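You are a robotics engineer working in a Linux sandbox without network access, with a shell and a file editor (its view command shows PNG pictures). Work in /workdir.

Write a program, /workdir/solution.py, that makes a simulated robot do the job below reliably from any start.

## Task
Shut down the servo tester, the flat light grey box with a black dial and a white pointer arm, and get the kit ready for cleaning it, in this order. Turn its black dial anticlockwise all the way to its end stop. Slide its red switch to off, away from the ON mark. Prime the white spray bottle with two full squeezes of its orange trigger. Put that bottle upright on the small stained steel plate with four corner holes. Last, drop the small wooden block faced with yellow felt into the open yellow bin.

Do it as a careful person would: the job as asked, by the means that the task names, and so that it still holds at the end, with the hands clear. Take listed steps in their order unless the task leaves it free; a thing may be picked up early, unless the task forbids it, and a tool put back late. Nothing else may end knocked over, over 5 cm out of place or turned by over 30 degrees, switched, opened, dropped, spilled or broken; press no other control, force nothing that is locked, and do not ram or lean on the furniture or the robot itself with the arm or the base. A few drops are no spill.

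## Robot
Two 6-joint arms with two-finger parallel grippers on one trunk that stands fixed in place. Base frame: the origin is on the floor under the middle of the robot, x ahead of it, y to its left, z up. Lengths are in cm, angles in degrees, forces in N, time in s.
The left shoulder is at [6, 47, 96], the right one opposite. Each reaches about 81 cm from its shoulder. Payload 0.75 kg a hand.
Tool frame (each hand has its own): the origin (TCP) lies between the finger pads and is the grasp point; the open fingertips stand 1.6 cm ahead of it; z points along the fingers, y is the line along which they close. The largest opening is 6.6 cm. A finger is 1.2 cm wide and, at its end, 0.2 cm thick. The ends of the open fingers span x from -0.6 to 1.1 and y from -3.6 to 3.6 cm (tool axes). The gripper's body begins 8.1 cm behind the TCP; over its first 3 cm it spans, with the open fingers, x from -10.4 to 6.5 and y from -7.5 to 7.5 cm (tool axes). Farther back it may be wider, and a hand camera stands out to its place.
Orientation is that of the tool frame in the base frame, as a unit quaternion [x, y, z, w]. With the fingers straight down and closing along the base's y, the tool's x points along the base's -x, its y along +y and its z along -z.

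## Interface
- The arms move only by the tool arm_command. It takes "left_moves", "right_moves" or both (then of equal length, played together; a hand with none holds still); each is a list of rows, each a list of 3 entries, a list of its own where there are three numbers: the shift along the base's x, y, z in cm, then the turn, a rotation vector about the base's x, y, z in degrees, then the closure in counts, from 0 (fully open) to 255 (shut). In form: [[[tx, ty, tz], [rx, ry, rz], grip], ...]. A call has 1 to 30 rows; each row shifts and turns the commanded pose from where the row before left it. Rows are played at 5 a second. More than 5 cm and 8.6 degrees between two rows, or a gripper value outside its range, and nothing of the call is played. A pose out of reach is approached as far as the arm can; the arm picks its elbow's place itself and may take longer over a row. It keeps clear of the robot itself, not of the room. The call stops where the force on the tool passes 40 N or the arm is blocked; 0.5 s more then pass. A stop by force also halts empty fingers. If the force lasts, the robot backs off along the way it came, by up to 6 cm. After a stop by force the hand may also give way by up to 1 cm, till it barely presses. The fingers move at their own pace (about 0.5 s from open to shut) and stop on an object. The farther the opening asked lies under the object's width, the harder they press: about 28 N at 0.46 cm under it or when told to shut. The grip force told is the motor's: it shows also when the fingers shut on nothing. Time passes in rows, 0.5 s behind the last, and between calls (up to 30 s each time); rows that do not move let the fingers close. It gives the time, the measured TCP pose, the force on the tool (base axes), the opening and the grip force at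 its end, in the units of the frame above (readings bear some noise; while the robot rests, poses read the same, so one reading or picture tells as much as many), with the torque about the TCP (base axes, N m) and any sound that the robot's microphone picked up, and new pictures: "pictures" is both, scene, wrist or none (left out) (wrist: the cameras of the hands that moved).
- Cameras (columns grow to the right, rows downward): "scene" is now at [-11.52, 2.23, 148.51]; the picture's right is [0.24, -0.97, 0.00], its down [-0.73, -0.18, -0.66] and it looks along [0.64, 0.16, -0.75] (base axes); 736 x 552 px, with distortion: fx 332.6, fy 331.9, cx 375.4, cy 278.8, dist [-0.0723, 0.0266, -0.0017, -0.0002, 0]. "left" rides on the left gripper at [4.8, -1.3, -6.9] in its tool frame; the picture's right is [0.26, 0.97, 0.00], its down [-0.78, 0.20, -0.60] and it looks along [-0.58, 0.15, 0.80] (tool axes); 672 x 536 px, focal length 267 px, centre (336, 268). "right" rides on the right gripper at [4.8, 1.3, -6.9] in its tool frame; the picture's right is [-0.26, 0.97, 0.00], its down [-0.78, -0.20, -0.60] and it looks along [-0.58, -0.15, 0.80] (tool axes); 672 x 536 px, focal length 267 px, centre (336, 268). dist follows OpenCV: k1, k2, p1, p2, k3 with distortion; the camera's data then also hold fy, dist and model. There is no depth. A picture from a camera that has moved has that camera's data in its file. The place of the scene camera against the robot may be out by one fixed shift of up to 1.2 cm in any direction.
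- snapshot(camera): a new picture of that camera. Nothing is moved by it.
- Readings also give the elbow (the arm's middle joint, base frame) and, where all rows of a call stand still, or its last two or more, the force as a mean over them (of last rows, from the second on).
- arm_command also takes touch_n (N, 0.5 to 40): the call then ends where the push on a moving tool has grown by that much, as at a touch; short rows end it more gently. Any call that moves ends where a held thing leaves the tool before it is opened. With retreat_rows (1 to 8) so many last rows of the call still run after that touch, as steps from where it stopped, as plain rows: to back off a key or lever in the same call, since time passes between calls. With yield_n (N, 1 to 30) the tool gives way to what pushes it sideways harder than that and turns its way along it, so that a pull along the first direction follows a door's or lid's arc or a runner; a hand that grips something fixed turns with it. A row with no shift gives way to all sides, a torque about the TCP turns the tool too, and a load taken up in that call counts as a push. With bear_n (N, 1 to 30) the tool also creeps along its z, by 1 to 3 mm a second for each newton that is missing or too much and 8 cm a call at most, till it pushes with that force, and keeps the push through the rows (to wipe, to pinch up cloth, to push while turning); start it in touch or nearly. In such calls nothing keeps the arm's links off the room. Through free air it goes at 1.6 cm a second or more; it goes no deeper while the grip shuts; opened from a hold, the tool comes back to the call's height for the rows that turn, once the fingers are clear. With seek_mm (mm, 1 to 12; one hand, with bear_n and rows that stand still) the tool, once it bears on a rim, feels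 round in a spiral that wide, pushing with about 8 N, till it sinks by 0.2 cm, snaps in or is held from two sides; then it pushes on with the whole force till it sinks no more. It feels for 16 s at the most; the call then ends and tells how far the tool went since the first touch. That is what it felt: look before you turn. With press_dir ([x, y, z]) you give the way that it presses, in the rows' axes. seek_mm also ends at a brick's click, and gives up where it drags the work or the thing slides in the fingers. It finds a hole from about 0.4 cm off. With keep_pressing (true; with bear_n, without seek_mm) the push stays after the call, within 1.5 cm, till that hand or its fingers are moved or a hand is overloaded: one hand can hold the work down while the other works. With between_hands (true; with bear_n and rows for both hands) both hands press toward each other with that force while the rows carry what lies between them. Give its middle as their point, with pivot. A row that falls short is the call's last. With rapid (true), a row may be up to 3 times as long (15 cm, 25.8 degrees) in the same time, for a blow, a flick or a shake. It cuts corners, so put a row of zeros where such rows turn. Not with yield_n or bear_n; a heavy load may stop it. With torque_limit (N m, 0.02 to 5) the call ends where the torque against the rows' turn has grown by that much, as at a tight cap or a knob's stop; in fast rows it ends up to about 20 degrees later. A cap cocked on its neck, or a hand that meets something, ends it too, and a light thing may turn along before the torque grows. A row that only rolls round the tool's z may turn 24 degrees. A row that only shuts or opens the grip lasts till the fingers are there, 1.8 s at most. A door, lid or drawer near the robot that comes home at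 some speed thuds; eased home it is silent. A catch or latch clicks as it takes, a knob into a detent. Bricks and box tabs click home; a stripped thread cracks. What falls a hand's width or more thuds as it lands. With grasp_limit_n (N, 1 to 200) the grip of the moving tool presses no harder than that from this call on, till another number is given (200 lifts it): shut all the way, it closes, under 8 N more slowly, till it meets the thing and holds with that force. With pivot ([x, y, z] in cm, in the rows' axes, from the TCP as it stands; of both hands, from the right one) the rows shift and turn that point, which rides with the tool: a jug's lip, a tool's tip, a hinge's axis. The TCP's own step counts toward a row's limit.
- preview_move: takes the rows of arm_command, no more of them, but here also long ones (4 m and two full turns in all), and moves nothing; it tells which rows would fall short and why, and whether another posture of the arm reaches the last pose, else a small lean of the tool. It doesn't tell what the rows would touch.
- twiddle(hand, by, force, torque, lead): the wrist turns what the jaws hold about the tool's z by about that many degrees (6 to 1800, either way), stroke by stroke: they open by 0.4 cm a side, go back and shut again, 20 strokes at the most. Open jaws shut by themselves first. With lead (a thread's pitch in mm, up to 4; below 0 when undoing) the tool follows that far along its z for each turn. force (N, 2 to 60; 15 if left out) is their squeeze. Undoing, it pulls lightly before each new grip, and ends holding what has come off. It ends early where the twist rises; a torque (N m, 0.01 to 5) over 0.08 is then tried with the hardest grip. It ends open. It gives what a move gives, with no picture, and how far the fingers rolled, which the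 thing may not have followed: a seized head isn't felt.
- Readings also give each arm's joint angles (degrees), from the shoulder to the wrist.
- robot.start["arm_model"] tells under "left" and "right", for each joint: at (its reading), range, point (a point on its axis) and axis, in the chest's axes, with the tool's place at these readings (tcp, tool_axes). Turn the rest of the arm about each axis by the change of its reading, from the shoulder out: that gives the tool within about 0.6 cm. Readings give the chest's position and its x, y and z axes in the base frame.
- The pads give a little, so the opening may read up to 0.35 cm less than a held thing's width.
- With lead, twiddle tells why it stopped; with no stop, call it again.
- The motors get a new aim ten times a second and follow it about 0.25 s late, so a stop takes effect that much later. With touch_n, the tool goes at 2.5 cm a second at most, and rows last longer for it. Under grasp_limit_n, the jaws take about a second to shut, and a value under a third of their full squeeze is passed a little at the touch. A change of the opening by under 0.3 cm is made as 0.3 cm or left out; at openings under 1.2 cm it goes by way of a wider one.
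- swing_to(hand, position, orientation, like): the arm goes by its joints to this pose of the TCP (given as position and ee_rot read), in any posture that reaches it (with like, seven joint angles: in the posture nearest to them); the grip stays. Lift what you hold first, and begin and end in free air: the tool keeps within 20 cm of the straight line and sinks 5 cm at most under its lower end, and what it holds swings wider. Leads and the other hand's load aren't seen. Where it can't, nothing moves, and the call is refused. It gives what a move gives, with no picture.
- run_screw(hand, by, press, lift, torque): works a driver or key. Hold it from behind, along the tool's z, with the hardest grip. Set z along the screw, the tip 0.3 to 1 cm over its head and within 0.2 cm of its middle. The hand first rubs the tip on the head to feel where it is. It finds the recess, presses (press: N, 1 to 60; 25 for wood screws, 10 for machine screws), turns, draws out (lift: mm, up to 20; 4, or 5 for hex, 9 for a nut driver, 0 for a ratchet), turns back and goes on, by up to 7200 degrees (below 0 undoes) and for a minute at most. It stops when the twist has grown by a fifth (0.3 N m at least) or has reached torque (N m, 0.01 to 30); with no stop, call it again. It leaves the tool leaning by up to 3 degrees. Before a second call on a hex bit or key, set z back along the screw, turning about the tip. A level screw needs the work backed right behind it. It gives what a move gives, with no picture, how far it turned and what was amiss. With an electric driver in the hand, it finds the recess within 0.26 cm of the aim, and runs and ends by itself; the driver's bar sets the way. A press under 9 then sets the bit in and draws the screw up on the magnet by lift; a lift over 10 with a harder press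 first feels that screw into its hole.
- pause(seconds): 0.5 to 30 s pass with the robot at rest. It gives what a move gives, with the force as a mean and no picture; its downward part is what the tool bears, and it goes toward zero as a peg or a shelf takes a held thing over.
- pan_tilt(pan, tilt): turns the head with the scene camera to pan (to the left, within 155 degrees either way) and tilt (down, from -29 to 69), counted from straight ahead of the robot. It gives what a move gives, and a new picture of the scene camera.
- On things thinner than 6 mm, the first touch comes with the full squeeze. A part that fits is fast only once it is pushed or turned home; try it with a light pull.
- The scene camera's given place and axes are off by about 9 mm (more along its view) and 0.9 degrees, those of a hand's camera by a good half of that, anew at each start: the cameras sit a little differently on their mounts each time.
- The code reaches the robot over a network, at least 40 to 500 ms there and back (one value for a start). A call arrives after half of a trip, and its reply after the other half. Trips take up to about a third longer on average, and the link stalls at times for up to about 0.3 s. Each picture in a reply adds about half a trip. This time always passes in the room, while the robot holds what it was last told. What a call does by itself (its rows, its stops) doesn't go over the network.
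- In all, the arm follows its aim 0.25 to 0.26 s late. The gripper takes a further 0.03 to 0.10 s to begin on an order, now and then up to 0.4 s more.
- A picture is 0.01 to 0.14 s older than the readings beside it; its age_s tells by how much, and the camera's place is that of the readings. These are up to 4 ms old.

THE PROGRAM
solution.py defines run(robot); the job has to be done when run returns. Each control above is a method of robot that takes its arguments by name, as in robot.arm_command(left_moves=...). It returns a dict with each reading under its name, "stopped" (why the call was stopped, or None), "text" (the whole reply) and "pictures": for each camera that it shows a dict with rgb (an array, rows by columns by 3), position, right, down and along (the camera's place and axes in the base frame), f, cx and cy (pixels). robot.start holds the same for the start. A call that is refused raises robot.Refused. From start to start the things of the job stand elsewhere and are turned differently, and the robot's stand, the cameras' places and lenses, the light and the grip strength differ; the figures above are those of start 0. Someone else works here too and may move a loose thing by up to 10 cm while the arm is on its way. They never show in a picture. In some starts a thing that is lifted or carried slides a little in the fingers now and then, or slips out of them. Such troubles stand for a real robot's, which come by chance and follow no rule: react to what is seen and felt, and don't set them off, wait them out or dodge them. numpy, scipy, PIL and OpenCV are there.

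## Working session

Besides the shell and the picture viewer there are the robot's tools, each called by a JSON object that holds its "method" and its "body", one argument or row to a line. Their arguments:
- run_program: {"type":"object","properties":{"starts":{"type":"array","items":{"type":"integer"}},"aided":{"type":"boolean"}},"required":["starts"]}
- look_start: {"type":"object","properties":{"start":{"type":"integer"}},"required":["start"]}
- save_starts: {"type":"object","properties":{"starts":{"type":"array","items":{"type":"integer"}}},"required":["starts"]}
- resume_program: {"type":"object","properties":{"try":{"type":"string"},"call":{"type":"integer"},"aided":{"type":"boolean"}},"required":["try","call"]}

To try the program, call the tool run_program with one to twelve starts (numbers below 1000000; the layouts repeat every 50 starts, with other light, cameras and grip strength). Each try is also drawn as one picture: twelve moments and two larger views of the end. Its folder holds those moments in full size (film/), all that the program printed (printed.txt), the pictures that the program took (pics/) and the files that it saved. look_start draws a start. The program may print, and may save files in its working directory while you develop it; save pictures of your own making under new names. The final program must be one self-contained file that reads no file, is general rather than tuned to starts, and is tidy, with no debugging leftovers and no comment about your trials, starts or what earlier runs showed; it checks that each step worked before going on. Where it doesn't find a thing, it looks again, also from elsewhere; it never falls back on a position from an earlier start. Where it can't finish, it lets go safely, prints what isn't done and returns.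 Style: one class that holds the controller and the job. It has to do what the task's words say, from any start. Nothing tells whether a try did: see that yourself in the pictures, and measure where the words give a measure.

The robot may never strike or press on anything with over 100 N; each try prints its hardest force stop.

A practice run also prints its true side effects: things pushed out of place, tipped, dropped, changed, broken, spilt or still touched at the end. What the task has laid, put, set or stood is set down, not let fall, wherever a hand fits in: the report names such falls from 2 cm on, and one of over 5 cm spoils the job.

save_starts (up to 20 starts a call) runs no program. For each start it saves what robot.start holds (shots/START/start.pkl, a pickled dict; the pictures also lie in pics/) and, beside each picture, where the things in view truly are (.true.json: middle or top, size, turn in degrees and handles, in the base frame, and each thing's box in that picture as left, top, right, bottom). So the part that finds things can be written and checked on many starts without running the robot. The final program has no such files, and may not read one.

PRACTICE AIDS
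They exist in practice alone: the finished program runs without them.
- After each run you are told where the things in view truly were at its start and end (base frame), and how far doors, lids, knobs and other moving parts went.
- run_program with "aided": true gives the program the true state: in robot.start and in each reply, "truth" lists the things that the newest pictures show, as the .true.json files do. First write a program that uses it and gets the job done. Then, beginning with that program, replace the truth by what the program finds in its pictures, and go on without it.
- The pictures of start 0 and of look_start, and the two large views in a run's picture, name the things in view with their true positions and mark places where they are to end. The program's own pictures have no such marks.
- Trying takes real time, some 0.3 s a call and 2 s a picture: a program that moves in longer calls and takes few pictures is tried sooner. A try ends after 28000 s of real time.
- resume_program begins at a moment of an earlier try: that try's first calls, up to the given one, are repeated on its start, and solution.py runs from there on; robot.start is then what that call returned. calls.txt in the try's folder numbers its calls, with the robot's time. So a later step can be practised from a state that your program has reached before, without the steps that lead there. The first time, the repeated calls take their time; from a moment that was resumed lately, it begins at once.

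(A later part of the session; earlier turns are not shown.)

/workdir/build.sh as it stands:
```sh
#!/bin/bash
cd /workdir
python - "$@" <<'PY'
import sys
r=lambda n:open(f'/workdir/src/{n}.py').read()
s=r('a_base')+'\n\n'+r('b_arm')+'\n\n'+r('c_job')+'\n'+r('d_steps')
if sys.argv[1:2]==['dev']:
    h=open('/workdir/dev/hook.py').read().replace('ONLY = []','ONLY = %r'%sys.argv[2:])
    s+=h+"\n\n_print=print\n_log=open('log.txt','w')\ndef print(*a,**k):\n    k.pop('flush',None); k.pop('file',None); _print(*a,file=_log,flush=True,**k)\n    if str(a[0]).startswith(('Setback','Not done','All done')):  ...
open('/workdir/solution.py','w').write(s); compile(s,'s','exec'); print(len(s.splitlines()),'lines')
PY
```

```bash
cd /workdir && cat src/d_steps.py
```

```text
    # ------------------------------------------------------------ carrying

    def plan_bottle(self, goals):
        """Take the bottle by its neck, clear of the trigger, to one of the goals (cost, pose)."""
        start, options = self.bottle.pose, []
        grasps = [*product(range(-90, 91, 15), (60, 75, 88)), *product((170, 180, -170), [88])]
        for (heading, lean), (cost, goal) in product(grasps, goals):
            grasp = grasp_at((0, 0, NECK_Z), heading, lean, 0.2)
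            if all(abs(bearing((pose @ grasp)[:2, 2])) < 115 for pose in (start, goal)):
                options.append(option(cost + abs(lean - 80) / 40 + (heading / 180) ** 2, grasp,
                                      raised(start, HOVER), raised(goal, HOVER), goal))
        return self.plan(self.bottle, options)

    def plan_block(self, goals, askew=(0,)):
        """Take the block from above, across its width, to one of the goals (cost, pose)."""
        start, options = self.block.pose, []
        grasps = [(lean / 60 + (angle / 15) ** 2,
                   grasp_at((0, 0, BLOCK_GRIP_Z + (lean > 50) * 0.3), side + angle, lean, 0.6))
                  for side, angle, lean in product((0, 180), askew, (0, 15, 30, 40, 48, 56))]
        for (cost, goal), detour in product(goals, (0, 8)):
            stations = raised(start, HOVER), shift(-detour, 0, 4) @ between(start, goal, 0.4), raised(goal, 5), goal
            options += [option(cost + effort + detour / 20, grasp, *stations) for effort, grasp in grasps]
        return self.plan(self.block, options)

    def pick_up(self, plan):
        """Grasp the bottle or the block."""
        bottle = plan.thing is self.bottle
        opening = 4.8 if bottle and abs(plan.grasp[0, 1]) > 0.6 else OPEN_GAP
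        least, most = (1.7, 3.3) if bottle else (3.4, 5.9)
        self.approach(plan, opening)
        hand, thing = plan.hand, plan.thing
        self.close_in(plan)
        self.pinch(hand, 200, least, most)
        hand.weight = BOTTLE_WEIGHT * bottle
        hand.load = Record(thing=thing, grasp=inv(thing.pose) @ hand.pose @ hand.skew, planned=plan.grasp,
                           origin=thing.pose, height=thing.pose[2, 3], opening=opening, least=least)

    def carry(self, hand, *stations, pace=1.5):
        """Move what the hand holds through the stations, and see that it is still held."""
        load = hand.load
        try:
            self.move(hand, *(station @ load.grasp for station in stations), pace=pace)
        finally:
            load.thing.pose = hand.pose @ hand.skew @ inv(load.grasp)
        if hand.gap < load.least:
            raise RuntimeError(f'the {load.thing.name} has slipped out')

    def lift(self, hand, level):
        """Raise what the hand holds till it truly is that high above where it stood."""
        load = hand.load
        goal = raised(load.thing.pose, load.height + level - load.thing.pose[2, 3])
        for _ in range(3):
            if load.thing.pose[2, 3] < goal[2, 3] - 0.4:
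                self.carry(hand, goal, pace=0.8)

    def bring(self, hand, goal):
        """Carry to the goal, or to that place but turned a little; gives the pose that was taken.

        The joints' friction can pass for a stop, so it is tried once more, higher and slower.
        """
        try:
            self.lift(hand, HOVER)
            stations = self.route(hand, goal)
            self.carry(hand, *stations)
        except RuntimeError:
            if hand.gap < hand.load.least:
                raise
            self.lift(hand, HOVER + 1.3)
            stations = self.route(hand, raised(goal, 1))
            stations.append(raised(stations[-1], -1))
            self.carry(hand, *stations, pace=0.7)
        return stations[-1]

    def route(self, hand, goal):
        """Stations that take what the hand holds to the goal, as low as the things on the way allow."""
        load = hand.load
        thing, start, routes = load.thing, load.thing.pose, []
        others = [other for other in self.things if other not in (thing, self.plate)]
        way = goal[:3, 3] - start[:3, 3]
        side = np.cross(way, (0, 0, 1)) / max(norm(way[:2]), 1e-3)
        turns = (0, -7, 7, -15, 15, -25, 25)
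        for level, aside, angle in product(BENCH_Z + np.array([0, 5.5, 8]), (0, -4, 4, -8, 8, -13, 13), turns):
            end = about(goal[:3, 3], turn('z', angle)) @ goal
            stations = [raised(pose, max(0, level - pose[2, 3]))
                        for pose in (start, shift(aside * side) @ between(start, end, 0.5), end)] + [end]
            postures = self.course(hand, [station @ load.grasp for station in stations], 3)
            path = links(hand, postures)[1] @ hand.skew @ inv(load.grasp)
            miss = norm(step_between(path[-1], end)[0])
            if smooth(postures) and miss < 3:
                room = min(distance(corners(thing, path), others).min(), self.clearance(hand, postures, thing))
                cost = (level - BENCH_Z) / 3 + abs(aside) / 10 + abs(angle) / 12 + miss ** 2
                routes.append((cost + max(0, 3 - room) ** 2 + strain(postures).max() ** 6, stations))
        if not routes:
            raise RuntimeError('no way to carry it there')
        return min(routes, key=lambda route: route[0])[1]

    def peer_past_load(self, hand, thing):
        """Shift what the hand holds sideways if it hides the thing from the hand's camera."""
        view, held = self.hand_view(hand), hand.load.thing

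        def worth(way):
            pixels = project(view, apply(inv(view.pose), corners(thing, thing.pose)[:, :3] - way))
            postures = self.course(hand, [shift(way) @ hand.pose @ hand.skew], 3)
            risk = max(0, 3 - self.clearance(hand, postures, held)) + max(0, strain(postures).max() - 0.9)
            return min(np.mean(sample(view.hidden, pixels) == 0), 0.15) - norm(way) / 100 - risk / 10

        way = max(product((0, -3, 3, -6, 6), (0, -3, 3, -6, 6), [0]), key=worth)
        if any(way):
            self.carry(hand, shift(way) @ held.pose)

    def transfer(self, plan):
        """Pick the thing up and set it down at the plan's last station."""
        self.pick_up(plan)
        hand, goal = plan.hand, shift(self.drift - plan.drift) @ plan.stations[-1]
        goal = raised(self.bring(hand, raised(goal, HOVER)), -HOVER)
        self.look_at_load(hand)
        for level in (1.8, 1.2):
            self.carry(hand, raised(goal, level), pace=0.8)
        self.set_down(hand, goal)

    # ------------------------------------------------------------ making room

    def is_bare(self, points):
        view = self.bench.view
        return sample(self.bench.likeness, project(view, apply(inv(view.pose), points))) > 0.1

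    def is_free(self, thing, pose, margin):
        """Whether the thing could stand there on the bare bench, with a margin round its foot."""
        points = corners(thing, np.eye(4))[:, :3]
        rim = points[points[:, 2] < 1] * (1, 1, 0)
        rim = rim * (1 + margin / norm(rim, axis=1, keepdims=True))
        foot = apply(pose, np.vstack([rim, 0.7 * rim, 0.35 * rim]))
        bare = self.is_bare(foot) | (norm(foot - thing.pose[:3, 3], axis=1) < 5.5)
        others = [other for other in self.things if other is not thing]
        return bare.mean() > 0.98 and distance(np.insert(foot, 3, 0.5, axis=1), others) > 0

    def removals(self, thing):
        """Plans for carrying the thing to free places."""
        spots = bench_grid(1.5)
        away = norm(spots - thing.pose[:3, 3], axis=1)
        spots = spots[(away < 28) & (self.is_bare(spots) | (away < 3))]
        goals = (shift(self.rng.choice(spots)) @ turn('z', bearing(thing.pose[:2, 0]) + change)
                 for change in self.rng.uniform(-100, 100, 5000))
        for goal in islice((goal for goal in goals if self.is_free(thing, goal, 1.8)), 700):
            cramped = not self.is_free(thing, goal, 3.5)
            goal = [(norm(goal - thing.pose) / 30 + 0.8 * cramped, goal)]
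            yield self.plan_bottle(goal) if thing is self.bottle else self.plan_block(goal, (0, -12, 12, -22, 22))

    def make_room(self, planner, *movers):
        """If the planner's plan is awkward or missing, move one of the movers so that it gets better.

        Tells whether something was moved.
        """
        plan = planner()
        limit = plan.cost if plan else np.inf
        for mover in movers:
            if limit < AWKWARD + 2 * self.moved_aside.count(mover.name) or mover.merit < mover.sure:
                continue
            ways = []
            for first in self.removals(mover):
                second = first and first.cost < limit and self.suppose(mover, first.stations[-1], planner)
                if second and first.cost + second.cost < limit:
                    ways.append((first.cost + second.cost, first))
                if len(ways) == 14:
                    break
            if ways:
                self.transfer(min(ways, key=lambda way: way[0])[1])
                self.moved_aside.append(mover.name)
                return True
        return False

    # ------------------------------------------------------------ the steps
    # A step gives True once it has seen its result, and else is run again.

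    def plan_dial(self):
        """Pinch the dial for one stroke, with the fingers clear of the pointer arm, which swings toward them."""
        fingers, options = Record(pose=np.eye(4), parts=finger_model(4.2)), []
        for heading, lean, stroke in product(range(-180, 180, 15), (0, 12, 24, 36), (90, 50, 35)):
            grasp, arc = grasp_at(DIAL, heading, lean, 0.75), about(DIAL, turn('z', np.linspace(0, stroke, 7)))
            room = distance(np.insert(apply(inv(arc @ grasp), POINTER), 3, 0.4, axis=-1), [fingers]).min()
            stations = self.tester.pose @ [arc[3], arc[-1], lifted_off(arc[-1] @ grasp) @ inv(grasp)]
            options.append(option(lean / 50 + (90 / stroke - 1) + 1.2 * max(0, 1.6 - room), grasp, *stations))
        return self.plan(self.tester, options)

    def turn_dial(self):
        self.survey(self.tester, self.bottle)
        if self.make_room(self.plan_dial, self.bottle):
            return False
        plan = required(self.plan_dial())
        view = self.approach(plan, 4.2)
        hand, tester = plan.hand, self.tester
        mark = dial_mark(view, inv(view.pose) @ tester.pose)
        if mark is None:
            raise RuntimeError('the mark on the dial does not show')
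        to_stop = max(wrap(DIAL_STOP - mark), 0)
        stroke = min(bearing((inv(plan.origin) @ plan.stations[-1])[:2, 0]), to_stop + 9)
        self.close_in(plan)
        self.pinch(hand, 8, 1.7, 2.7)
        # The hand's skew stems from the arm and doesn't turn with the wrist, so it is put down to the tester.
        held = inv(tester.pose) @ hand.pose @ hand.skew
        tester.pose, hand.skew = hand.pose @ inv(held), np.eye(4)
        arc = [tester.pose @ about(DIAL, turn('z', angle)) @ held for angle in np.linspace(0, stroke, 19)]
        # The tester is light: pressed down, it stays put while the dial turns.
        self.move(hand, *(raised(pose, -1) for pose in arc), raised(arc[-1], -0.5), pace=4)
        # The fingers open wide only once they are well above the pointer arm.
        self.grip(hand, 3.6)
        self.move(hand, lifted_off(hand.pose @ hand.skew))
        self.grip(hand, OPEN_GAP)
        self.doubt[6:, 6:] += HAND_DOUBT
        view = self.look(hand, tester, (0.5, 0.5, 0, 0, 0, 4))
        mark = dial_mark(view, inv(view.pose) @ tester.pose)
        return stroke > to_stop + 4 and mark is not None and abs(mark - DIAL_STOP) < 5

    def plan_switch(self):
        """Pinch the knob squarely, as the tester turns into line with the fingers."""
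        knob, options = np.r_[SWITCH_ON[:2], SWITCH_TOP], []
        for side, askew, lean in product(range(0, 360, 90), (0, -8, 8), (0, 12, 24, 36)):
            depth = 1.6 - (0.38 - 0.5 * np.sin(np.radians(lean))) / np.cos(np.radians(lean))
            options.append(option(lean / 50 + abs(askew) / 8, grasp_at(knob, side + askew, lean, depth),
                                  self.tester.pose @ shift(-SWITCH_TRAVEL)))
        return self.plan(self.tester, options)

    def switch_off(self):
        self.survey(self.tester, self.bottle)
        if self.make_room(self.plan_switch, self.bottle):
            return False
        plan = required(self.plan_switch())
        view = self.approach(plan, 3.2)
        hand, tester = plan.hand, self.tester
        slid = switch_travel(view, inv(view.pose) @ tester.pose, self.rng) or 0.0
        if slid < 0.85 * SWITCH_TRAVEL:
            plan.grasp = shift(-slid) @ plan.grasp
            self.close_in(plan)
            self.pinch(hand, 200, 0.7, 2.1)
            start, toward_on = hand.pose @ hand.skew, tester.pose[:3, 0]
            if self.slides:
                # A slide that fails drags the whole tester along; it is pushed back first.
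                start = shift((slid + 1.2) * toward_on) @ start
                self.move(hand, start, pace=0.3)
                tester.pose, slid = shift(1.2 * toward_on) @ tester.pose, 0.0
            self.slides += 1
            end = shift((slid - SWITCH_TRAVEL - 0.4) * toward_on) @ start
            self.move(hand, start, start, start, end, pace=0.3, press=min(6 + 3 * self.slides, 15))
            self.move(hand, end)
            self.grip(hand, 3.2)
            self.move(hand, backed(hand.pose @ hand.skew, 4))
        self.grip(hand, OPEN_GAP)
        tester.parts = tester_model(SWITCH_TRAVEL)
        view = self.look(hand, tester, (0.5, 0.5, 0, 0, 0, 4))
        slid = switch_travel(view, inv(view.pose) @ tester.pose, self.rng) or 0.0
        tester.parts = tester_model(slid)
        if slid < 0.85 * SWITCH_TRAVEL:
            raise RuntimeError('the switch is not at off')
        return True

    def plan_trigger(self):
        """Span neck and trigger from the side, with the fingers' upper edges at TRIGGER_TOP."""
        options = []
        for side, lean in product((-90, 90), (55, 65, 75, 88)):
            edge = (1 + 0.6 * np.cos(np.radians(lean))) / np.sin(np.radians(lean))
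            grasp = grasp_at((TRIGGER_OPEN, 0, TRIGGER_TOP - edge), side, lean, 0.4)
            if abs(bearing((self.bottle.pose @ grasp)[:2, 2])) < 115:
                options.append(option(abs(lean - 85) / 25, grasp))
        return self.plan(self.bottle, options)

    def prime_bottle(self):
        bottle = self.bottle
        self.survey(bottle)
        if self.make_room(self.plan_trigger, bottle):
            return False
        plan = required(self.plan_trigger())
        # The open fingers barely clear neck and trigger. They come in below the collar, nearer to the round
        # neck than to the flat trigger, and they leave below the trigger, centred on the neck.
        grasp, aside = plan.grasp, (0.15, 0.35, 0)[len(self.failed_plans) % 3]
        plan.grasp = shift(aside, 0, -0.45) @ grasp
        self.approach(plan, OPEN_GAP)
        hand, start, forward = plan.hand, bottle.pose @ grasp, bottle.pose[:3, 0]
        self.close_in(plan)
        hand.way_out = shift(-0.2, 0, -1.7) @ grasp, shift(-TRIGGER_OPEN, 0, -2.4) @ grasp
        self.settle(hand, start)
        stages = [shift(share * (TRIGGER_SHUT - TRIGGER_OPEN) * forward) @ start for share in (0.1, 0.5, 1, 1, 1)]
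        while self.squeezes < 2:
            heard = self.move(hand, *stages, openings=[5.7, 5.1, 4.4, 0, 0])
            full = 'click' in heard or 4 < hand.gap < 4.9
            self.squeezes += full
            self.move(hand, *stages[1::-1], start, openings=[5.1, 5.7, OPEN_GAP])
            if not full:
                raise RuntimeError('the trigger did not go all the way')
            self.settle(hand, start, 0.2)
        return True

    def on_plate(self, tolerance):
        """Whether the bottle stands that near to the plate's middle; lengthwise there is more room."""
        if self.plate.pose is None or self.bottle.pose is None:
            return False
        return (abs(inv(self.plate.pose) @ self.bottle.pose)[:2, 3] < (tolerance + 1.2, tolerance)).all()

    def plan_placing(self):
        """Aim at the plate's middle or, if that is hard to reach, a little toward one of the shoulders."""
        plate, own, goals = self.plate.pose, bearing(self.bottle.pose[:2, 0]), []
        nearer = [apply(inv(plate), [shoulder(hand)])[0, :2] / 25 for hand in self.hands]
        for offset, change in product(np.clip([(0, 0), *nearer], (-2, -1), (2, 1)), range(-120, 121, 20)):
            across = abs(wrap(own + change - bearing(plate[:2, 0]), 180))
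            goal = shift(*(plate @ shift(*offset))[:2, 3], BENCH_Z + PLATE_TOP) @ turn('z', own + change)
            if distance(corners(self.bottle, goal), [self.block]) > 0.5:
                goals.append((abs(change) / 150 + across / 150 + 2.5 * offset.any(), goal))
        return self.plan_bottle(goals)

    def place_bottle(self):
        bottle, block = self.bottle, self.block
        # What the first survey finds only from a hand, the second one places more truly.
        for _ in range(2):
            self.survey(bottle, self.plate)
        if self.on_plate(2.2):
            return True
        if self.make_room(self.plan_placing, bottle, block):
            return False
        plan = required(self.plan_placing())
        # On the plate the bottle may bar the way to the block; then the block is moved aside first.
        waiting = self.bin.merit and not self.block_taken and block.name not in self.moved_aside
        if not (waiting and self.make_room(lambda: self.suppose(bottle, plan.stations[-1], self.plan_drop), block)):
            self.transfer(plan)
        return False

    def keep_bottle(self):
        self.survey(self.bottle, self.plate)
        return self.on_plate(3) or self.place_bottle()

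    def plan_drop(self):
        """Hold the block in the mouth of the bin, tipped if that eases the arm."""
        goals = []
        for side, skew, tip, pitch in product((0, 180), (0, -10, 10), (0, -14, 14, -28, 28), (0, -20, 20)):
            pose = turn('z', side + skew) @ about((0, 0, 1.85), turn('y', pitch) @ turn('x', tip))
            level = BIN_RIM + 2.1 - BLOCK_GRIP_Z + 2.7 * abs(np.sin(np.radians(tip)))
            goals.append(((abs(skew) + abs(tip) + abs(pitch)) / 20, self.bin.pose @ raised(pose, level)))
        return self.plan_block(goals)

    def sight_bin(self):
        """Whether the block was let go over the bin, doesn't lie beside it, and shows in it from near."""
        block, box = self.block, self.bin
        if norm((block.pose - box.pose)[:2, 3]) > 9:
            return False
        self.survey(box)
        inside = norm((block.pose - box.pose)[:2, 3]) < 4
        if block.merit > (0 if inside else block.sure):
            return inside
        plan = self.plan(box, [option((lean / 35) ** 2, grasp_at((0, 0, BIN_RIM), heading, lean, 2))
                               for heading, lean in product(range(0, 360, 30), (0, 20, 40, 55))])
        if not plan:
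            return False
        view = self.approach(plan, OPEN_GAP, stops=[5])
        return bin_filled(view, inv(view.pose) @ box.pose, FELT_PALENESS)

    def drop_block(self):
        block, box = self.block, self.bin
        if self.block_taken and self.sight_bin():
            return True
        self.block_taken = False
        if not self.keep_bottle():
            return False
        self.survey(block, box)
        if self.make_room(self.plan_drop, block):
            return False
        plan = self.plan_drop()
        if not plan and self.make_room(self.plan_drop, self.bottle):
            return False
        in_bin = inv(box.pose) @ required(plan).stations[-1]
        self.pick_up(plan)
        hand = plan.hand
        self.block_taken = True
        self.bring(hand, raised(box.pose @ in_bin, 5))
        self.look_at_load(hand)
        self.peer_past_load(hand, box)
        self.first_look(hand, box)
        # The fingers stay above the rim: opened inside the bin, they would jam in it.
        tool = in_bin @ hand.load.grasp
        tool = raised(tool, BIN_RIM + 1.1 - apply(tool, list(product((-0.6, 1.1), (-3, 3), [1.6])))[:, 2].min())
        self.settle(hand, raised(box.pose @ tool, 2), 0.25)
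        self.look(hand, box)
        self.settle(hand, box.pose @ tool, 0.25)
        self.release(hand, 5.5)
        self.move(hand, raised(hand.pose @ hand.skew, 4))
        self.grip(hand, OPEN_GAP)
        block.pose, block.merit = box.pose, 0.0
        view = self.look(hand, box, (0.5, 0.5, 0, 0, 0, 4), least_score=0.4)
        return bin_filled(view, inv(view.pose) @ box.pose, WOOD_PALENESS)


def run(robot):
    Job(robot).run()
```

```bash
cd /workdir && ./build.sh && awk 'length>120' solution.py | wc -l && grep -n "print\|open(\|truth\|^class \|import " solution.py; cat src/c_job.py | head -330
```

```text
1525 lines
0
7:from contextlib import suppress
8:from itertools import islice, pairwise, product
9:from types import SimpleNamespace as Record
11:import cv2
12:import numpy as np
13:from numpy.linalg import inv, norm
14:from scipy.linalg import block_diag
15:from scipy.spatial import ConvexHull
16:from scipy.spatial.transform import Rotation
645:class Job:
684:                print('Not done:', '; '.join(name for name, _ in steps[number:]))
686:        print('All done.')
699:                print(f'Setback ({name}): {setback}')
# ---------------------------------------------------------------- the job

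STANDOFF = 12
PARK = (28, 52, 119)
DIAL_STOP = 60
SWITCH_TOP = 4.0
PLATE_TOP, BIN_RIM = 0.5, 5.2
TRIGGER_OPEN, TRIGGER_SHUT, TRIGGER_TOP = 1.48, 0.8, 16.7
NECK_Z, BLOCK_GRIP_Z = 15.1, 2.7
WOOD_PALENESS, FELT_PALENESS = 0.36, 0.55
HOVER = 2.5
BOTTLE_WEIGHT = 7
ATTEMPTS = 20
AWKWARD = 4.5

# Covariances: of a thing found from afar, of the hand against its readings, and their growth in a move.
# The hand's error is mostly a turn about the wrist.
WRIST_LEVER = np.eye(6)
WRIST_LEVER[[0, 1], [4, 3]] = np.radians([HAND, -HAND])
THING_DOUBT = np.diag([1.9, 1.9, 0.2, 0.3, 0.3, 7]) ** 2
HAND_DOUBT = WRIST_LEVER @ np.diag([0.8, 0.8, 0.8, 2.8, 2.8, 3.2]) ** 2 @ WRIST_LEVER.T
GROWING_DOUBT = block_diag(np.diag([0.12, 0.12, 0.02, 0.1, 0.1, 1]) ** 2, HAND_DOUBT / 25)


def grasp_at(point, heading, lean, depth, roll=0):
    """Tool pose that has the point in the middle of the pads, depth ahead of the TCP."""
    return tool_pose(point, heading, lean) @ turn('z', roll) @ shift(-0.28, 0, -depth)


def raised(pose, way):
    return shift(0, 0, way) @ pose


def backed(pose, way):
    return pose @ shift(0, 0, -way)


def level_at(pose, z):
    return shift(*pose[:2, 3], z) @ turn('z', bearing(pose[:2, 0]))


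def lifted_off(pose):
    return raised(backed(pose, 4), 2.5)


def option(cost, grasp, *stations):
    """A way to work on a thing: the tool's pose on it, and the poses that this frame then passes."""
    return Record(cost=cost, grasp=grasp, stations=stations)


def required(plan):
    if not plan:
        raise RuntimeError('no hand gets at it')
    return plan


def new_thing(name, parts, sure):
    """sure is the merit from which a find is trusted; wariness grows when a look from near does not bear it out."""
    return Record(name=name, parts=parts, tumbled=[], sure=sure, pose=None, merit=0.0, trust=1.0, wariness=1.0)


def corners(thing, pose):
    """The corners of the thing at a pose (or at each of a stack), as balls of no size."""
    return np.insert(apply(pose, np.vstack([part.points for part in thing.parts])), 3, 0, axis=-1)


class Job:
    """Controller of both arms and the steps of the job. A RuntimeError is a setback: the step starts anew."""

    def __init__(self, robot):
        self.robot = robot
        self.rng = np.random.default_rng(0)
        self.hands = [Record(name=name, side=side, opening=OPEN_GAP, lead=np.zeros(6), skew=np.eye(4),
                             open_pictures=[], load=None, weight=0, engaged=False, way_out=None)
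                      for name, side in (('right', 1), ('left', -1))]
        self.read(robot.start)
        self.head = robot.start['head pan, tilt']
        for hand in self.hands:
            view = view_of(robot.start['pictures'][hand.name])
            hand.mount = hand.given_mount = inv(hand.pose) @ view.pose
            self.calibrate(hand, view)
        self.bottle = new_thing('bottle', bottle_model(), 0.18)
        self.block = new_thing('block', block_model(), 0.35)
        self.bin = new_thing('bin', bin_model(), 0.3)
        self.tester = new_thing('tester', tester_model(), 0.17)
        self.plate = new_thing('plate', plate_model(), 0.17)
        self.things = [self.bottle, self.block, self.bin, self.tester, self.plate]
        self.drift = np.zeros(3)
        self.landmark = None
        self.doubt = None
        self.bench = None
        self.latest_plan = None
        self.failed_plans, self.moved_aside = [], []
        self.slides = self.squeezes = 0
        self.block_taken = False

    def run(self):
        steps = [('turn the dial to its stop', self.turn_dial),
                 ('slide the switch to off', self.switch_off),
                 ('prime the bottle', self.prime_bottle),
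                 ('put the bottle on the plate', self.place_bottle),
                 ('drop the block into the bin', self.drop_block),
                 ('see that the bottle still stands on the plate', self.keep_bottle)]
        for number, (name, step) in enumerate(steps):
            if not self.attempt(name, step):
                print('Not done:', '; '.join(name for name, _ in steps[number:]))
                return
        print('All done.')

    def attempt(self, name, step):
        """Run a step until it reports that its result holds; the hands end clear in any case."""
        self.failed_plans, self.moved_aside, done = [], [], False
        for number in range(ATTEMPTS + 3):
            self.latest_plan = None
            try:
                self.withdraw()
                if done or number >= ATTEMPTS:
                    break
                done = step()
            except (RuntimeError, ValueError, ArithmeticError, self.robot.Refused) as setback:
                print(f'Setback ({name}): {setback}')
                if self.latest_plan:
                    self.failed_plans.append(self.latest_plan)
        return done

    # ------------------------------------------------------------ moving

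    def read(self, reply):
        for hand in self.hands:
            hand.pose = shift(np.array(reply[hand.name + '_position']))
            hand.pose[:3, :3] = Rotation.from_quat(reply[hand.name + '_ee_rot']).as_matrix()
            hand.joints = np.delete(reply[hand.name + '_joint angles'], 2)
            hand.gap = reply[hand.name + '_finger_gap']

    def call(self, control, **arguments):
        reply = control(**arguments)
        self.read(reply)
        if reply['stopped']:
            raise RuntimeError(reply['stopped'])
        return reply

    def play(self, hand, aims, openings, **options):
        """Send the steps between the aims as rows; gives the text of the replies."""
        rows = []
        for (a, b), opening in zip(pairwise(aims), openings):
            move, spin = step_between(a, b)
            count = int(max(norm(move) / 4.8, norm(spin) / 8.4)) + 1
            closure = int(np.clip(255 * (1 - opening / OPEN_GAP), 0, 255))
            rows += [[(move / count).tolist(), (spin / count).tolist(), closure]] * count
        return ' '.join(self.call(self.robot.arm_command, **{hand.name + '_moves': rows[i:i + 30]}, **options)['text']
                        for i in range(0, len(rows), 30))

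    def grip(self, hand, opening, force=200):
        hand.opening = opening
        self.play(hand, [hand.pose] * 2, [opening], grasp_limit_n=force)

    def course(self, hand, goals, pace):
        """The postures that take the tool straight through the goals, as far as a heavy load allows."""
        flip = np.sign(hand.joints[4]) or 1
        path = straight([hand.pose] + [goal @ inv(hand.skew) for goal in goals], pace)
        return solve(hand, spare_shoulder(hand, path, flip) if hand.weight else path, flip)

    def move(self, hand, *goals, pace=2.0, openings=None, press=0):
        """Lead the tool through the goals, allowing for the joints' sag and friction; press is a downward force."""
        postures = self.course(hand, goals, pace)
        if not smooth(postures):
            raise RuntimeError('the arm cannot follow this line')
        aims = [links(hand, postures[0] + hand.lead)[1]]
        for before, joints in pairwise(postures):
            low, high = leads(joints, hand.weight - press)
            hand.lead = np.clip(hand.lead + 12 * (joints - before), low, high)
            aims.append(links(hand, joints + hand.lead)[1])
        try:
            text = self.play(hand, aims, openings or [hand.opening] * len(aims))
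        except RuntimeError:
            hand.lead = np.clip(0, *leads(hand.joints, hand.weight))
            raise
        hand.opening = openings[-1] if openings else hand.opening
        reached = solve(hand, hand.pose, np.sign(postures[-1, 4]))
        stuck = abs(reached - postures[0]) < 0.1
        hand.lead = np.clip(hand.lead + stuck * (postures[-1] - reached), low, high)
        return text

    def settle(self, hand, goal, tolerance=0.12):
        for _ in range(4):
            miss, spin = step_between(hand.pose @ hand.skew, goal)
            if norm(miss) < tolerance and norm(spin) < 1:
                return
            self.move(hand, goal)
        if norm(step_between(hand.pose @ hand.skew, goal)[0]) > tolerance + 0.4:
            raise RuntimeError('the hand does not get to its place')

    def swing(self, hand, joints):
        pose = links(hand, joints)[1]
        self.call(self.robot.swing_to, hand=hand.name, position=pose[:3, 3].tolist(),
                  orientation=Rotation.from_matrix(pose[:3, :3]).as_quat().tolist(),
                  like=np.insert(joints, 2, 0).tolist())
        hand.lead = np.clip(joints - hand.joints, *leads(joints, 0))

    def free_way(self, hand, goal, least_spread):
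        """Postures that lead to the goal, by a way round if the direct one comes too near anything."""
        def room(joints):
            balls = arm_balls(hand, joints)
            return np.min([distance(balls, self.things), height(balls) - 3, wrist_radius(joints) - 4,
                           joint_room(joints)], axis=0)

        start, shares = hand.joints, np.linspace(0, 1, 17)
        wanted = np.minimum(6, np.minimum(room(start) + 15 * shares, room(goal) + 15 * shares[::-1])) - 1
        best, best_lack = None, np.inf
        for spread in np.linspace(least_spread, 40, 300):
            via = (start + goal) / 2 + spread * (self.rng.standard_normal(6) - (0, 0.5, 0, 0, 0, 0))
            postures = np.vstack([np.linspace(start, via, 9), np.linspace(via, goal, 9)[1:]])
            lack = (wanted - room(postures)).max()
            if lack < best_lack:
                best, best_lack = postures, lack
            if lack <= 0:
                break
        if best_lack > 2:
            raise RuntimeError('no free way')
        for number, joints in enumerate(best):
            far = abs(joints - hand.joints).max() > (8 if number == 8 and spread else 40)
            if number == 16 or far and abs(joints[4]) > 15:
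                yield joints

    def travel(self, hand, goal):
        """Go through free air to a posture; if the robot refuses a way, another one is tried."""
        for least_spread in (0, 8, 15, 25):
            with suppress(self.robot.Refused):
                for joints in self.free_way(hand, goal, least_spread):
                    self.swing(hand, joints)
                return
        raise RuntimeError('the arm finds no way there')

    def park(self, hand):
        goal = solve(hand, tool_pose(np.multiply(PARK, (1, -hand.side, 1)), 0, 15), 1)
        if abs(goal - hand.joints).max() > 8:
            self.travel(hand, goal)

    def set_down(self, hand, goal):
        """Lower what the hand holds to the goal, and on until it is borne."""
        load = hand.load
        for depth in (0.6, 1.2, 1.8):
            target = raised(goal, -depth) @ load.grasp
            self.move(hand, target, pace=0.5)
            if (hand.pose @ hand.skew)[2, 3] > target[2, 3] + 0.2:
                break
        self.release(hand, load.opening)
        load.thing.pose = hand.pose @ hand.skew @ inv(load.grasp)
        if load.thing is self.bottle:
            hand.way_out = raised(load.planned, -1.4), raised(load.planned, -1.7)

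    def release(self, hand, opening):
        self.grip(hand, opening)
        hand.load, hand.weight = None, 0

    def put_back(self, hand):
        """Set what the hand holds down where it came from or, failing that, where it is."""
        load = hand.load
        origin, load.origin = load.origin, None
        if hand.gap < load.least:
            self.release(hand, load.opening)
            if load.thing is self.block:
                self.block.pose = level_at(self.block.pose, BENCH_Z)
                self.block.tumbled = [block_model(roll) for roll in (0, 90, 180)]
        elif origin is None:
            self.set_down(hand, raised(load.thing.pose, load.height - load.thing.pose[2, 3]))
        else:
            self.set_down(hand, raised(self.bring(hand, raised(origin, HOVER)), -HOVER))

    def centre_on_bottle(self, hand, grasp):
        """Shift the tool to a place on the bottle, which is taken as upright about its neck; gives the way."""
        bottle, pose = self.bottle, hand.pose @ hand.skew
        seen = self.see_at_hand(hand, bottle, (0.5, 1, 0.6, 3, 4, 3))
        bottle.pose = level_at(seen @ shift(0, 0, NECK_Z), bottle.pose[2, 3])
        miss = (bottle.pose @ grasp - pose)[:3, 3]
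        if norm(miss) > 0.45:
            self.move(hand, shift(miss) @ pose, pace=0.8)
        return norm(miss)

    def leave_bottle(self, hand):
        """Take the fingers off the bottle below its trigger. If it leans on one it is dragged, so it is watched."""
        (below, free), hand.way_out = hand.way_out, None
        self.centre_on_bottle(hand, below)
        self.grip(hand, OPEN_GAP)
        for lower in (0, 0.4, 0.8):
            for _ in range(4):
                if self.centre_on_bottle(hand, raised(free, -lower)) < 0.45:
                    break
            pose = hand.pose @ hand.skew
            self.move(hand, backed(pose, 2.2), pace=0.8)
            seen = self.see_at_hand(hand, self.bottle, (0.5, 0.5, 1.5, 3, 4, 3))
            if norm(((seen - self.bottle.pose) @ shift(0, 0, NECK_Z))[:2, 3]) < 1.2:
                return
            self.move(hand, pose, pace=0.8)

    def back_out(self, hand):
        """Free the fingers from the work and draw them straight back, as far as the arm can."""
        if hand.way_out:
            self.leave_bottle(hand)
        pose, flip = hand.pose @ hand.skew, np.sign(hand.joints[4]) or 1
        for way in np.arange(STANDOFF, 2, -1.5):
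            if smooth(solve(hand, straight([hand.pose, backed(hand.pose, way + 0.5)], 2), flip)):
                self.move(hand, backed(pose, 2), backed(pose, way))
                break
        hand.engaged = False

    def withdraw(self):
        """Let go safely of whatever is held and take both hands out of the way."""
        for hand in self.hands:
            if hand.load:
                self.put_back(hand)
            elif hand.engaged and hand.opening < hand.gap - 0.3:
                self.grip(hand, hand.gap + 1.5)
            if hand.engaged:
                self.back_out(hand)
            self.park(hand)

    # ------------------------------------------------------------ seeing

    def picture(self, camera):
        return view_of(self.robot.snapshot(camera=camera)['pictures'][camera])

    def scene_view(self):
        view = self.picture('scene')
        view.pose = shift(self.drift) @ view.pose
        for hand in self.hands:
            balls = arm_balls(hand, hand.joints)
            centres = apply(inv(view.pose), balls[:, :3])
            for pixel, radius in zip(project(view, centres), (balls[:, 3] + 1) * view.focus[0] / centres[:, 2]):
                if radius > 0:
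```

```bash
cd /workdir && cat src/c_job.py | tail -n +331
```

```text
                    cv2.circle(view.hidden, pixel.astype(int).tolist(), int(radius), 1, -1)
        return view

    def calibrate(self, hand, view):
        """Learn how the camera truly sits on the hand from the open fingers' outline.

        In the mean of several pictures the fingers stay sharp while the background fades.
        """
        hand.open_pictures.append(view.log)
        mean, fits = Record(**vars(view) | {'log': np.mean(hand.open_pictures, axis=0)}), []
        for depth in (-1.3, -0.45, 0.45, 1.3):
            seed = hand.given_mount @ shift(0, 0, depth)
            fit = locate(finger_model(hand.gap), mean, lambda state: inv(seed @ twist(state)),
                         np.diag([0.4, 0.4, 0.3, 0.5, 0.5, 0.5]) ** 2, self.rng)
            fits.append((fit.score, seed @ twist(fit.state)))
        hand.mount = max(fits, key=lambda fit: fit[0])[1]

    def hand_view(self, hand):
        """A picture of the hand's camera, placed by all that is known, with the fingers masked."""
        view = self.picture(hand.name)
        hand.pose = view.pose @ inv(hand.given_mount)
        if len(hand.open_pictures) < 6 and hand.gap > OPEN_GAP - 0.1:
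            self.calibrate(hand, view)
        view.pose = hand.pose @ hand.skew @ hand.mount
        hide(view, finger_model(hand.gap), inv(hand.mount), 7)
        if hand.load:
            hide(view, hand.load.thing.parts, inv(hand.load.grasp @ hand.mount), 12)
        return view

    def views(self):
        """The scene from the head, then the bench from each hand in turn."""
        for pan, tilt in ((0, 45), (-20, 36)):
            if abs(np.subtract(self.head, (pan, tilt))).max() > 2:
                self.head = self.call(self.robot.pan_tilt, pan=pan, tilt=tilt)['head pan, tilt']
            yield self.scene_view()
        for (x, y, heading), hand in product(((34, 16, 15), (44, 30, 60)), self.hands):
            self.travel(hand, solve(hand, tool_pose((x, -y * hand.side, 120), heading * hand.side, 20), 1))
            self.grip(hand, OPEN_GAP)
            view = self.hand_view(hand)
            self.park(hand)
            yield view

    def find(self, thing, view, maps):
        """Look for the thing where it last was and, if that leaves doubt, everywhere."""
        near, anywhere = [], []
        if thing.pose is not None:
            raise_by = PLATE_TOP * (thing is self.bottle and self.on_plate(4.5))
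            standing = level_at(thing.pose, BENCH_Z + raise_by)
            near = [settle_on(thing.parts, view, maps, standing @ turn('z', change), self.rng, 4)
                    for change in ((0, -35, 35) if thing is self.bottle else [0])]
        if thing.trust == 1 or all(fit.merit < 1.2 * thing.sure for fit in near):
            anywhere = [search(parts, view, maps, self.rng) for parts in thing.tumbled or [thing.parts]]
        for fit in near:
            fit.merit *= thing.trust
        fit = max(near + anywhere, key=lambda fit: fit.merit)
        if fit.merit > max(thing.merit, 0.6 * thing.sure):
            thing.pose, thing.parts, thing.merit = fit.pose, fit.parts, fit.merit
            hide(view, thing.parts, inv(view.pose) @ fit.seeming, 1)
            if thing is self.plate and thing.trust == 1 and fit.seen < 0.7:
                # A half hidden plate fits in several ways.
                thing.merit = 0.7 * thing.sure

    def survey(self, *needed):
        """Find all things anew, looking from further places while a needed one is in doubt."""
        for thing in self.things:
            covered = thing is self.plate and self.on_plate(4.5)
            thing.trust, thing.merit = 1.0 if thing.merit < thing.sure else 2.5 if covered else 1.5, 0.0
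        for number, view in enumerate(self.views()):
            maps = likeness(view)
            for thing in self.things:
                if thing.merit < thing.sure * thing.wariness:
                    self.find(thing, view, maps)
            if number == 0:
                self.bench = Record(view=view, likeness=maps['bench'])
                self.use_landmark()
            if all(thing.merit >= thing.sure * thing.wariness for thing in needed):
                break
        for thing in needed:
            if not thing.merit:
                raise RuntimeError(f'the {thing.name} is not to be seen')

    def use_landmark(self):
        """Learn the scene camera's error from a thing that a hand has just seen from near."""
        if self.landmark and self.landmark.thing.merit:
            error = self.landmark.position - self.landmark.thing.pose[:3, 3]
            if norm(error) < 7:
                self.correct_scene(error)
        self.landmark = None

    def correct_scene(self, error, but=None):
        correction = shift(error[0], error[1])
        self.drift = self.drift + correction[:3, 3]
        self.bench.view.pose = correction @ self.bench.view.pose
        for thing in self.things:
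            if thing is not but and thing.pose is not None:
                thing.pose = correction @ thing.pose

    def look(self, hand, thing, loose=None, least_score=0.24):
        """Fit the thing in the hand's picture, and with it the hand's skew against its readings.

        loose gives how far the thing may have been pushed since the last look; without it, the other
        things are put right along with this one. Gives the picture, truly placed.
        """
        view = self.hand_view(hand)
        if loose is not None:
            self.doubt[:6, :6] += np.diag(np.square(loose))

        def place(state):
            camera = hand.pose @ hand.skew @ twist(state[..., 6:]) @ hand.mount
            return inv(camera) @ thing.pose @ twist(state[..., :6])

        fit = locate(thing.parts, view, place, self.doubt, self.rng, 18)
        if fit.score < 0.4:
            fit = max(fit, locate(thing.parts, view, place, self.doubt, self.rng, 36), key=lambda fit: fit.score)
        if fit.score < least_score or fit.seen < 0.07:
            thing.merit, thing.wariness = 0.0, min(1.25 * thing.wariness, 2)
            raise RuntimeError(f'the {thing.name} is not where it was')
        error = thing.pose[:3, :3] @ fit.state[:3]
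        thing.pose, hand.skew = thing.pose @ twist(fit.state[:6]), hand.skew @ twist(fit.state[6:])
        if norm(error) > 3.5:
            self.landmark = Record(thing=thing, position=thing.pose[:3, 3])
            raise RuntimeError(f'the {thing.name} is {norm(error):.0f} cm from where it seemed to be')
        if loose is None:
            self.correct_scene(error, but=thing)
        self.doubt = fit.cov + GROWING_DOUBT
        view.pose = hand.pose @ hand.skew @ hand.mount
        return view

    def first_look(self, hand, thing):
        """Look at a thing that is known only from the scene picture."""
        self.doubt = block_diag(THING_DOUBT * thing.wariness ** 2, HAND_DOUBT)
        self.look(hand, thing, least_score=max(0.24, 0.32 - 0.012 * len(self.failed_plans)))
        thing.wariness = 1.0

    def see_at_hand(self, hand, thing, loose):
        """The pose of a thing between the fingers, which may have given way by loose (tool axes)."""
        view, tool = self.picture(hand.name), hand.pose @ hand.skew
        hide(view, finger_model(hand.gap), inv(hand.mount), 7)
        held = inv(tool) @ thing.pose
        fit = locate(thing.parts, view, lambda state: inv(hand.mount) @ twist(state) @ held,
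                     np.diag(loose) ** 2, self.rng, 24)
        return tool @ twist(fit.state) @ held if fit.score > 0.3 else thing.pose

    def look_at_load(self, hand):
        """See how the thing now lies between the fingers."""
        thing = hand.load.thing
        thing.pose = self.see_at_hand(hand, thing, (0.4, 0.15, 0.4, 1.5, 6, 1.5))
        hand.load.grasp = inv(thing.pose) @ hand.pose @ hand.skew

    # ------------------------------------------------------------ planning

    def clearance(self, hand, postures, thing):
        """Least distance of the arm to the bench and to all things but the one that it works on."""
        balls = arm_balls(hand, postures)
        body, fingers = balls[..., :-FINGER_BALLS, :], balls[..., -FINGER_BALLS:, :]
        others = [other for other in self.things if other is not thing]
        tall = [other for other in others if other is self.bottle]
        return np.min([distance(body, others), distance(fingers, tall), height(body) + 1])

    def plan(self, thing, options):
        """The best of the options, with the hand and the first posture for it, or None if none is feasible."""
        options = list(options)
        if not options:
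            return None
        keys = np.array([[thing.pose, *choice.stations] @ choice.grasp for choice in options])
        keys = np.concatenate([backed(keys[:, :1], STANDOFF), keys, backed(keys[:, -1:], 8)], axis=1)
        balls = GRIPPER_BALLS[-FINGER_BALLS:]
        fingers = np.insert(apply(keys[:, 1], balls[:, :3]), 3, balls[:, 3], axis=-1)
        beside = distance(fingers, [other for other in self.things if other not in (thing, self.plate)])
        costs = [choice.cost for choice in options] + 2 * (1.5 - beside).clip(0) ** 2
        plans, heavy = [], thing is self.bottle and bool(options[0].stations)
        for hand, flip in product(self.hands, (1, -1)):
            postures = solve(hand, keys, flip)
            worst = strain(postures).max(1)
            first, last = postures[:, 1, 1], postures[:, -2, 1]
            rise = (first + np.maximum(1.5, first / 8 - 1) - last).clip(0) * (heavy & (first > EASY_LIFT - 2))
            again = sum(np.exp(-(norm(postures[:, 0] - failed.start, axis=1) / 40) ** 2)
                        for failed in self.failed_plans if failed.hand is hand)
            total = costs + worst ** 2 + worst ** 3 + worst ** 10 + rise ** 2 / 2 + 0.8 * again
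            plans += [Record(cost=total[i], hand=hand, flip=flip, poses=keys[i], thing=thing, origin=thing.pose,
                             grasp=options[i].grasp, stations=options[i].stations, drift=self.drift)
                      for i in np.flatnonzero((worst < 1.15) & (rise < 3))]
        best = None
        for plan in sorted(plans, key=lambda plan: plan.cost):
            if best and plan.cost >= best.cost:
                break
            postures = solve(plan.hand, straight(plan.poses, 4), plan.flip)
            worst = strain(postures).max()
            if worst < 1.15 and smooth(postures):
                room = self.clearance(plan.hand, postures, thing)
                plan.cost += 0.1 * max(0, 6 - room) ** 2 + 3 * max(0, 2.5 - room) + 20 * max(0, worst - 1)
                plan.start = postures[0]
                if room > 0.7 and not (best and plan.cost >= best.cost):
                    best = plan
        return best

    def suppose(self, thing, pose, planner):
        """What the planner gives with the thing at another pose."""
        true_pose, thing.pose = thing.pose, pose
        plan = planner()
        thing.pose = true_pose
        return plan

    def approach(self, plan, opening, stops=(7, 3.5)):
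        """Bring the open fingers before the thing, steering by the hand's camera."""
        hand, thing, self.latest_plan = plan.hand, plan.thing, plan
        self.grip(hand, OPEN_GAP)
        self.travel(hand, plan.start)
        hand.skew = np.eye(4)
        self.first_look(hand, thing)
        hand.opening, hand.engaged = opening, True
        self.settle(hand, backed(thing.pose @ plan.grasp, STANDOFF - 1), 0.6)
        for way in stops:
            self.settle(hand, backed(thing.pose @ plan.grasp, way), 0.3)
            view = self.look(hand, thing)
        return view

    def close_in(self, plan):
        for way in (2.2, 0):
            self.settle(plan.hand, backed(plan.thing.pose @ plan.grasp, way))

    def pinch(self, hand, force, least, most):
        self.grip(hand, 0, force)
        self.call(self.robot.pause, seconds=0.5)
        if not least < hand.gap < most:
            raise RuntimeError(f'the fingers shut to {hand.gap:.1f} cm, which is not what they should hold')
```

```bash
cd /workdir && head -60 solution.py; grep -n "#" solution.py | grep -v -- "-----" | cut -c1-150 | head -50
```

```text
"""Shut down the servo tester and get the cleaning kit ready.

Things are found by fitting the outlines of simple solid models to the pictures: first in the
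scene picture, then more finely, again and again, with the camera of the hand that works on them.
Lengths are in cm, angles in degrees, poses are 4 x 4 matrices in the base frame.
"""
from contextlib import suppress
from itertools import islice, pairwise, product
from types import SimpleNamespace as Record

import cv2
import numpy as np
from numpy.linalg import inv, norm
from scipy.linalg import block_diag
from scipy.spatial import ConvexHull
from scipy.spatial.transform import Rotation

# ---------------------------------------------------------------- poses


def shift(x, y=0.0, z=0.0):
    pose = np.eye(4)
    pose[:3, 3] = x if np.ndim(x) else (x, y, z)
    return pose


def turn(axis, degrees):
    """Pose (or a stack of poses) turned about an axis."""
    i, j = {'x': (1, 2), 'y': (2, 0), 'z': (0, 1)}[axis]
    c, s = np.cos(np.radians(degrees)), np.sin(np.radians(degrees))
    pose = np.tile(np.eye(4), np.shape(degrees) + (1, 1))
    pose[..., i, i], pose[..., i, j], pose[..., j, i], pose[..., j, j] = c, -s, s, c
    return pose


def twist(six):
    """Pose (or a stack of poses) from a shift and a rotation vector."""
    six = np.asarray(six, float)
    pose = np.tile(np.eye(4), six.shape[:-1] + (1, 1))
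    pose[..., :3, :3] = Rotation.from_rotvec(np.radians(six[..., 3:])).as_matrix()
    pose[..., :3, 3] = six[..., :3]
    return pose


def about(point, pose):
    return shift(point) @ pose @ shift(-np.asarray(point))


def step_between(a, b):
    """Shift and rotation vector, in base axes, that lead from pose a to pose b."""
    spin = Rotation.from_matrix(b[:3, :3] @ a[:3, :3].T).as_rotvec(degrees=True)
    return b[:3, 3] - a[:3, 3], spin


def between(a, b, share):
    """The pose (or poses) at that share of the straight way from a to b."""
    pose = twist(np.multiply.outer(share, np.concatenate(step_between(a, b))))
    pose[..., :3, :3] = pose[..., :3, :3] @ a[:3, :3]
    pose[..., :3, 3] += a[:3, 3]
    return pose
94:# How a material differs from what lies round it (or from another one), as weights on log red, green and blue.
95:# Any other material shows by contrast of whatever kind.
100:# Each material's colour against the bench's (brightness, red over green, green over blue), with its spread.
146:# Points along the white pointer arm, as it lies with the dial at its stop.
547:# Balls (x, y, z, radius) in the tool frame that cover the gripper and, last, its open fingers.
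594:# Covariances: of a thing found from afar, of the hand against its readings, and their growth in a move.
595:# The hand's error is mostly a turn about the wrist.
968:                # A half hidden plate fits in several ways.
1308:    # A step gives True once it has seen its result, and else is run again.
1334:        # The hand's skew stems from the arm and doesn't turn with the wrist, so it is put down to the tester.
1338:        # The tester is light: pressed down, it stays put while the dial turns.
1340:        # The fingers open wide only once they are well above the pointer arm.
1372:                # A slide that fails drags the whole tester along; it is pushed back first.
1407:        # The open fingers barely clear neck and trigger. They come in below the collar, nearer to the round
1408:        # neck than to the flat trigger, and they leave below the trigger, centred on the neck.
1446:        # What the first survey finds only from a hand, the second one places more truly.
1454:        # On the plate the bottle may bar the way to the block; then the block is moved aside first.
1510:        # The fingers stay above the rim: opened inside the bin, they would jam in it.
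```

{"method": "run_program", "body": {
  "starts": [332]
}}

```text
start 332: the program ran to its end; ended at 286 s after 278 calls; force stops 0; side effects: none; picture: runs/049_start332/film.png
truly, at the start (base frame, cm): servo dial middle [57.4, -26.1, 94.3], turned to 80.0 degrees (shut 0.0, open 120.0); servo tester switch middle [55.6, -22.6, 93.8], slid to 1.0 (shut 0.0, open 1.0); flux remover bottle trigger middle [63.2, -10.6, 108.0], turned to -0.0 degrees (shut 0.0, open 20.0); flux remover bottle middle [60.8, -8.6, 101.2], turned 139.0 degrees; steel plate middle [62.5, 9.5, 90.2], turned -83.0 degrees; felt block middle [52.1, 8.9, 91.8], turned -73.0 degrees; parts bin middle [63.8, 24.4, 92.6], turned 90.0 degrees; sweep key middle [54.5, -29.2, 93.4], slid to -0.0 (shut 0.0, open 0.2); servo horn middle [58.6, -34.8, 95.8], turned to 20.1 degrees (shut -70.0, open 70.0); servo tester middle [58.0, -30.0, 92.7], turned -90.0 degrees
truly, at the end (base frame, cm): servo dial middle [56.7, -26.2, 94.3], turned to 0.0 degrees (shut 0.0, open 120.0); servo tester switch middle [53.8, -22.7, 93.8], slid to -0.0 (shut 0.0, open 1.0); flux remover bottle trigger middle [62.9, 7.7, 108.5], turned to -0.0 degrees (shut 0.0, open 20.0); flux remover bottle middle [62.7, 10.7, 101.7], turned 95.0 degrees; steel plate middle [62.5, 9.5, 90.2], turned -83.0 degrees; felt block middle [64.4, 23.9, 92.2], turned -81.0 degrees; parts bin middle [64.2, 24.5, 92.6], turned 91.0 degrees; vice screw bar middle [38.6, 77.0, 94.6], turned to 0.0 degrees (shut 0.0, open 200.0); sanding block middle [54.0, 56.0, 91.5], turned -85.0 degrees; vice jaw middle [46.1, 77.0, 97.0], slid to 0.0 (shut 0.0, open 8.0); servo horn middle [57.7, -33.8, 95.8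], turned to -60.0 degrees (shut -70.0, open 70.0); sweep key middle [53.9, -29.3, 93.4], slid to -0.0 (shut 0.0, open 0.2)
truly, parts that move: servo dial turns from 0 (shut) to 120 (open) degrees: 80 at the start, 0 to 80 on the way, 0 at the end; servo tester switch slides from 0 (shut) to 10 (open) mm: 10 at the start, -0 to 10 on the way, -0 at the end; flux remover bottle trigger turns from 0 (shut) to 20 (open) degrees: -0 at the start, -0 to 20 on the way, -0 at the end; sweep key slides from 0 (shut) to 2 (open) mm: -0 at the start, -0 to -0 on the way, -0 at the end; servo horn turns from -70 (shut) to 70 (open) degrees: 20.1 at the start, -60 to 20.1 on the way, -60 at the end; vice jaw slides from 0 (shut) to 80 (open) mm: 0 at the start, 0 to 0 on the way, 0 at the end; vice screw bar turns from 0 (shut) to 200 (open) degrees: 0 at the start, 0 to 0 on the way, 0 at the end; test key slides from 0 (shut) to 2 (open) mm: -0 at the start, -0 to -0 on the way, -0 at the end
Setback (prime the bottle): the hand does not get to its place
All done.
```

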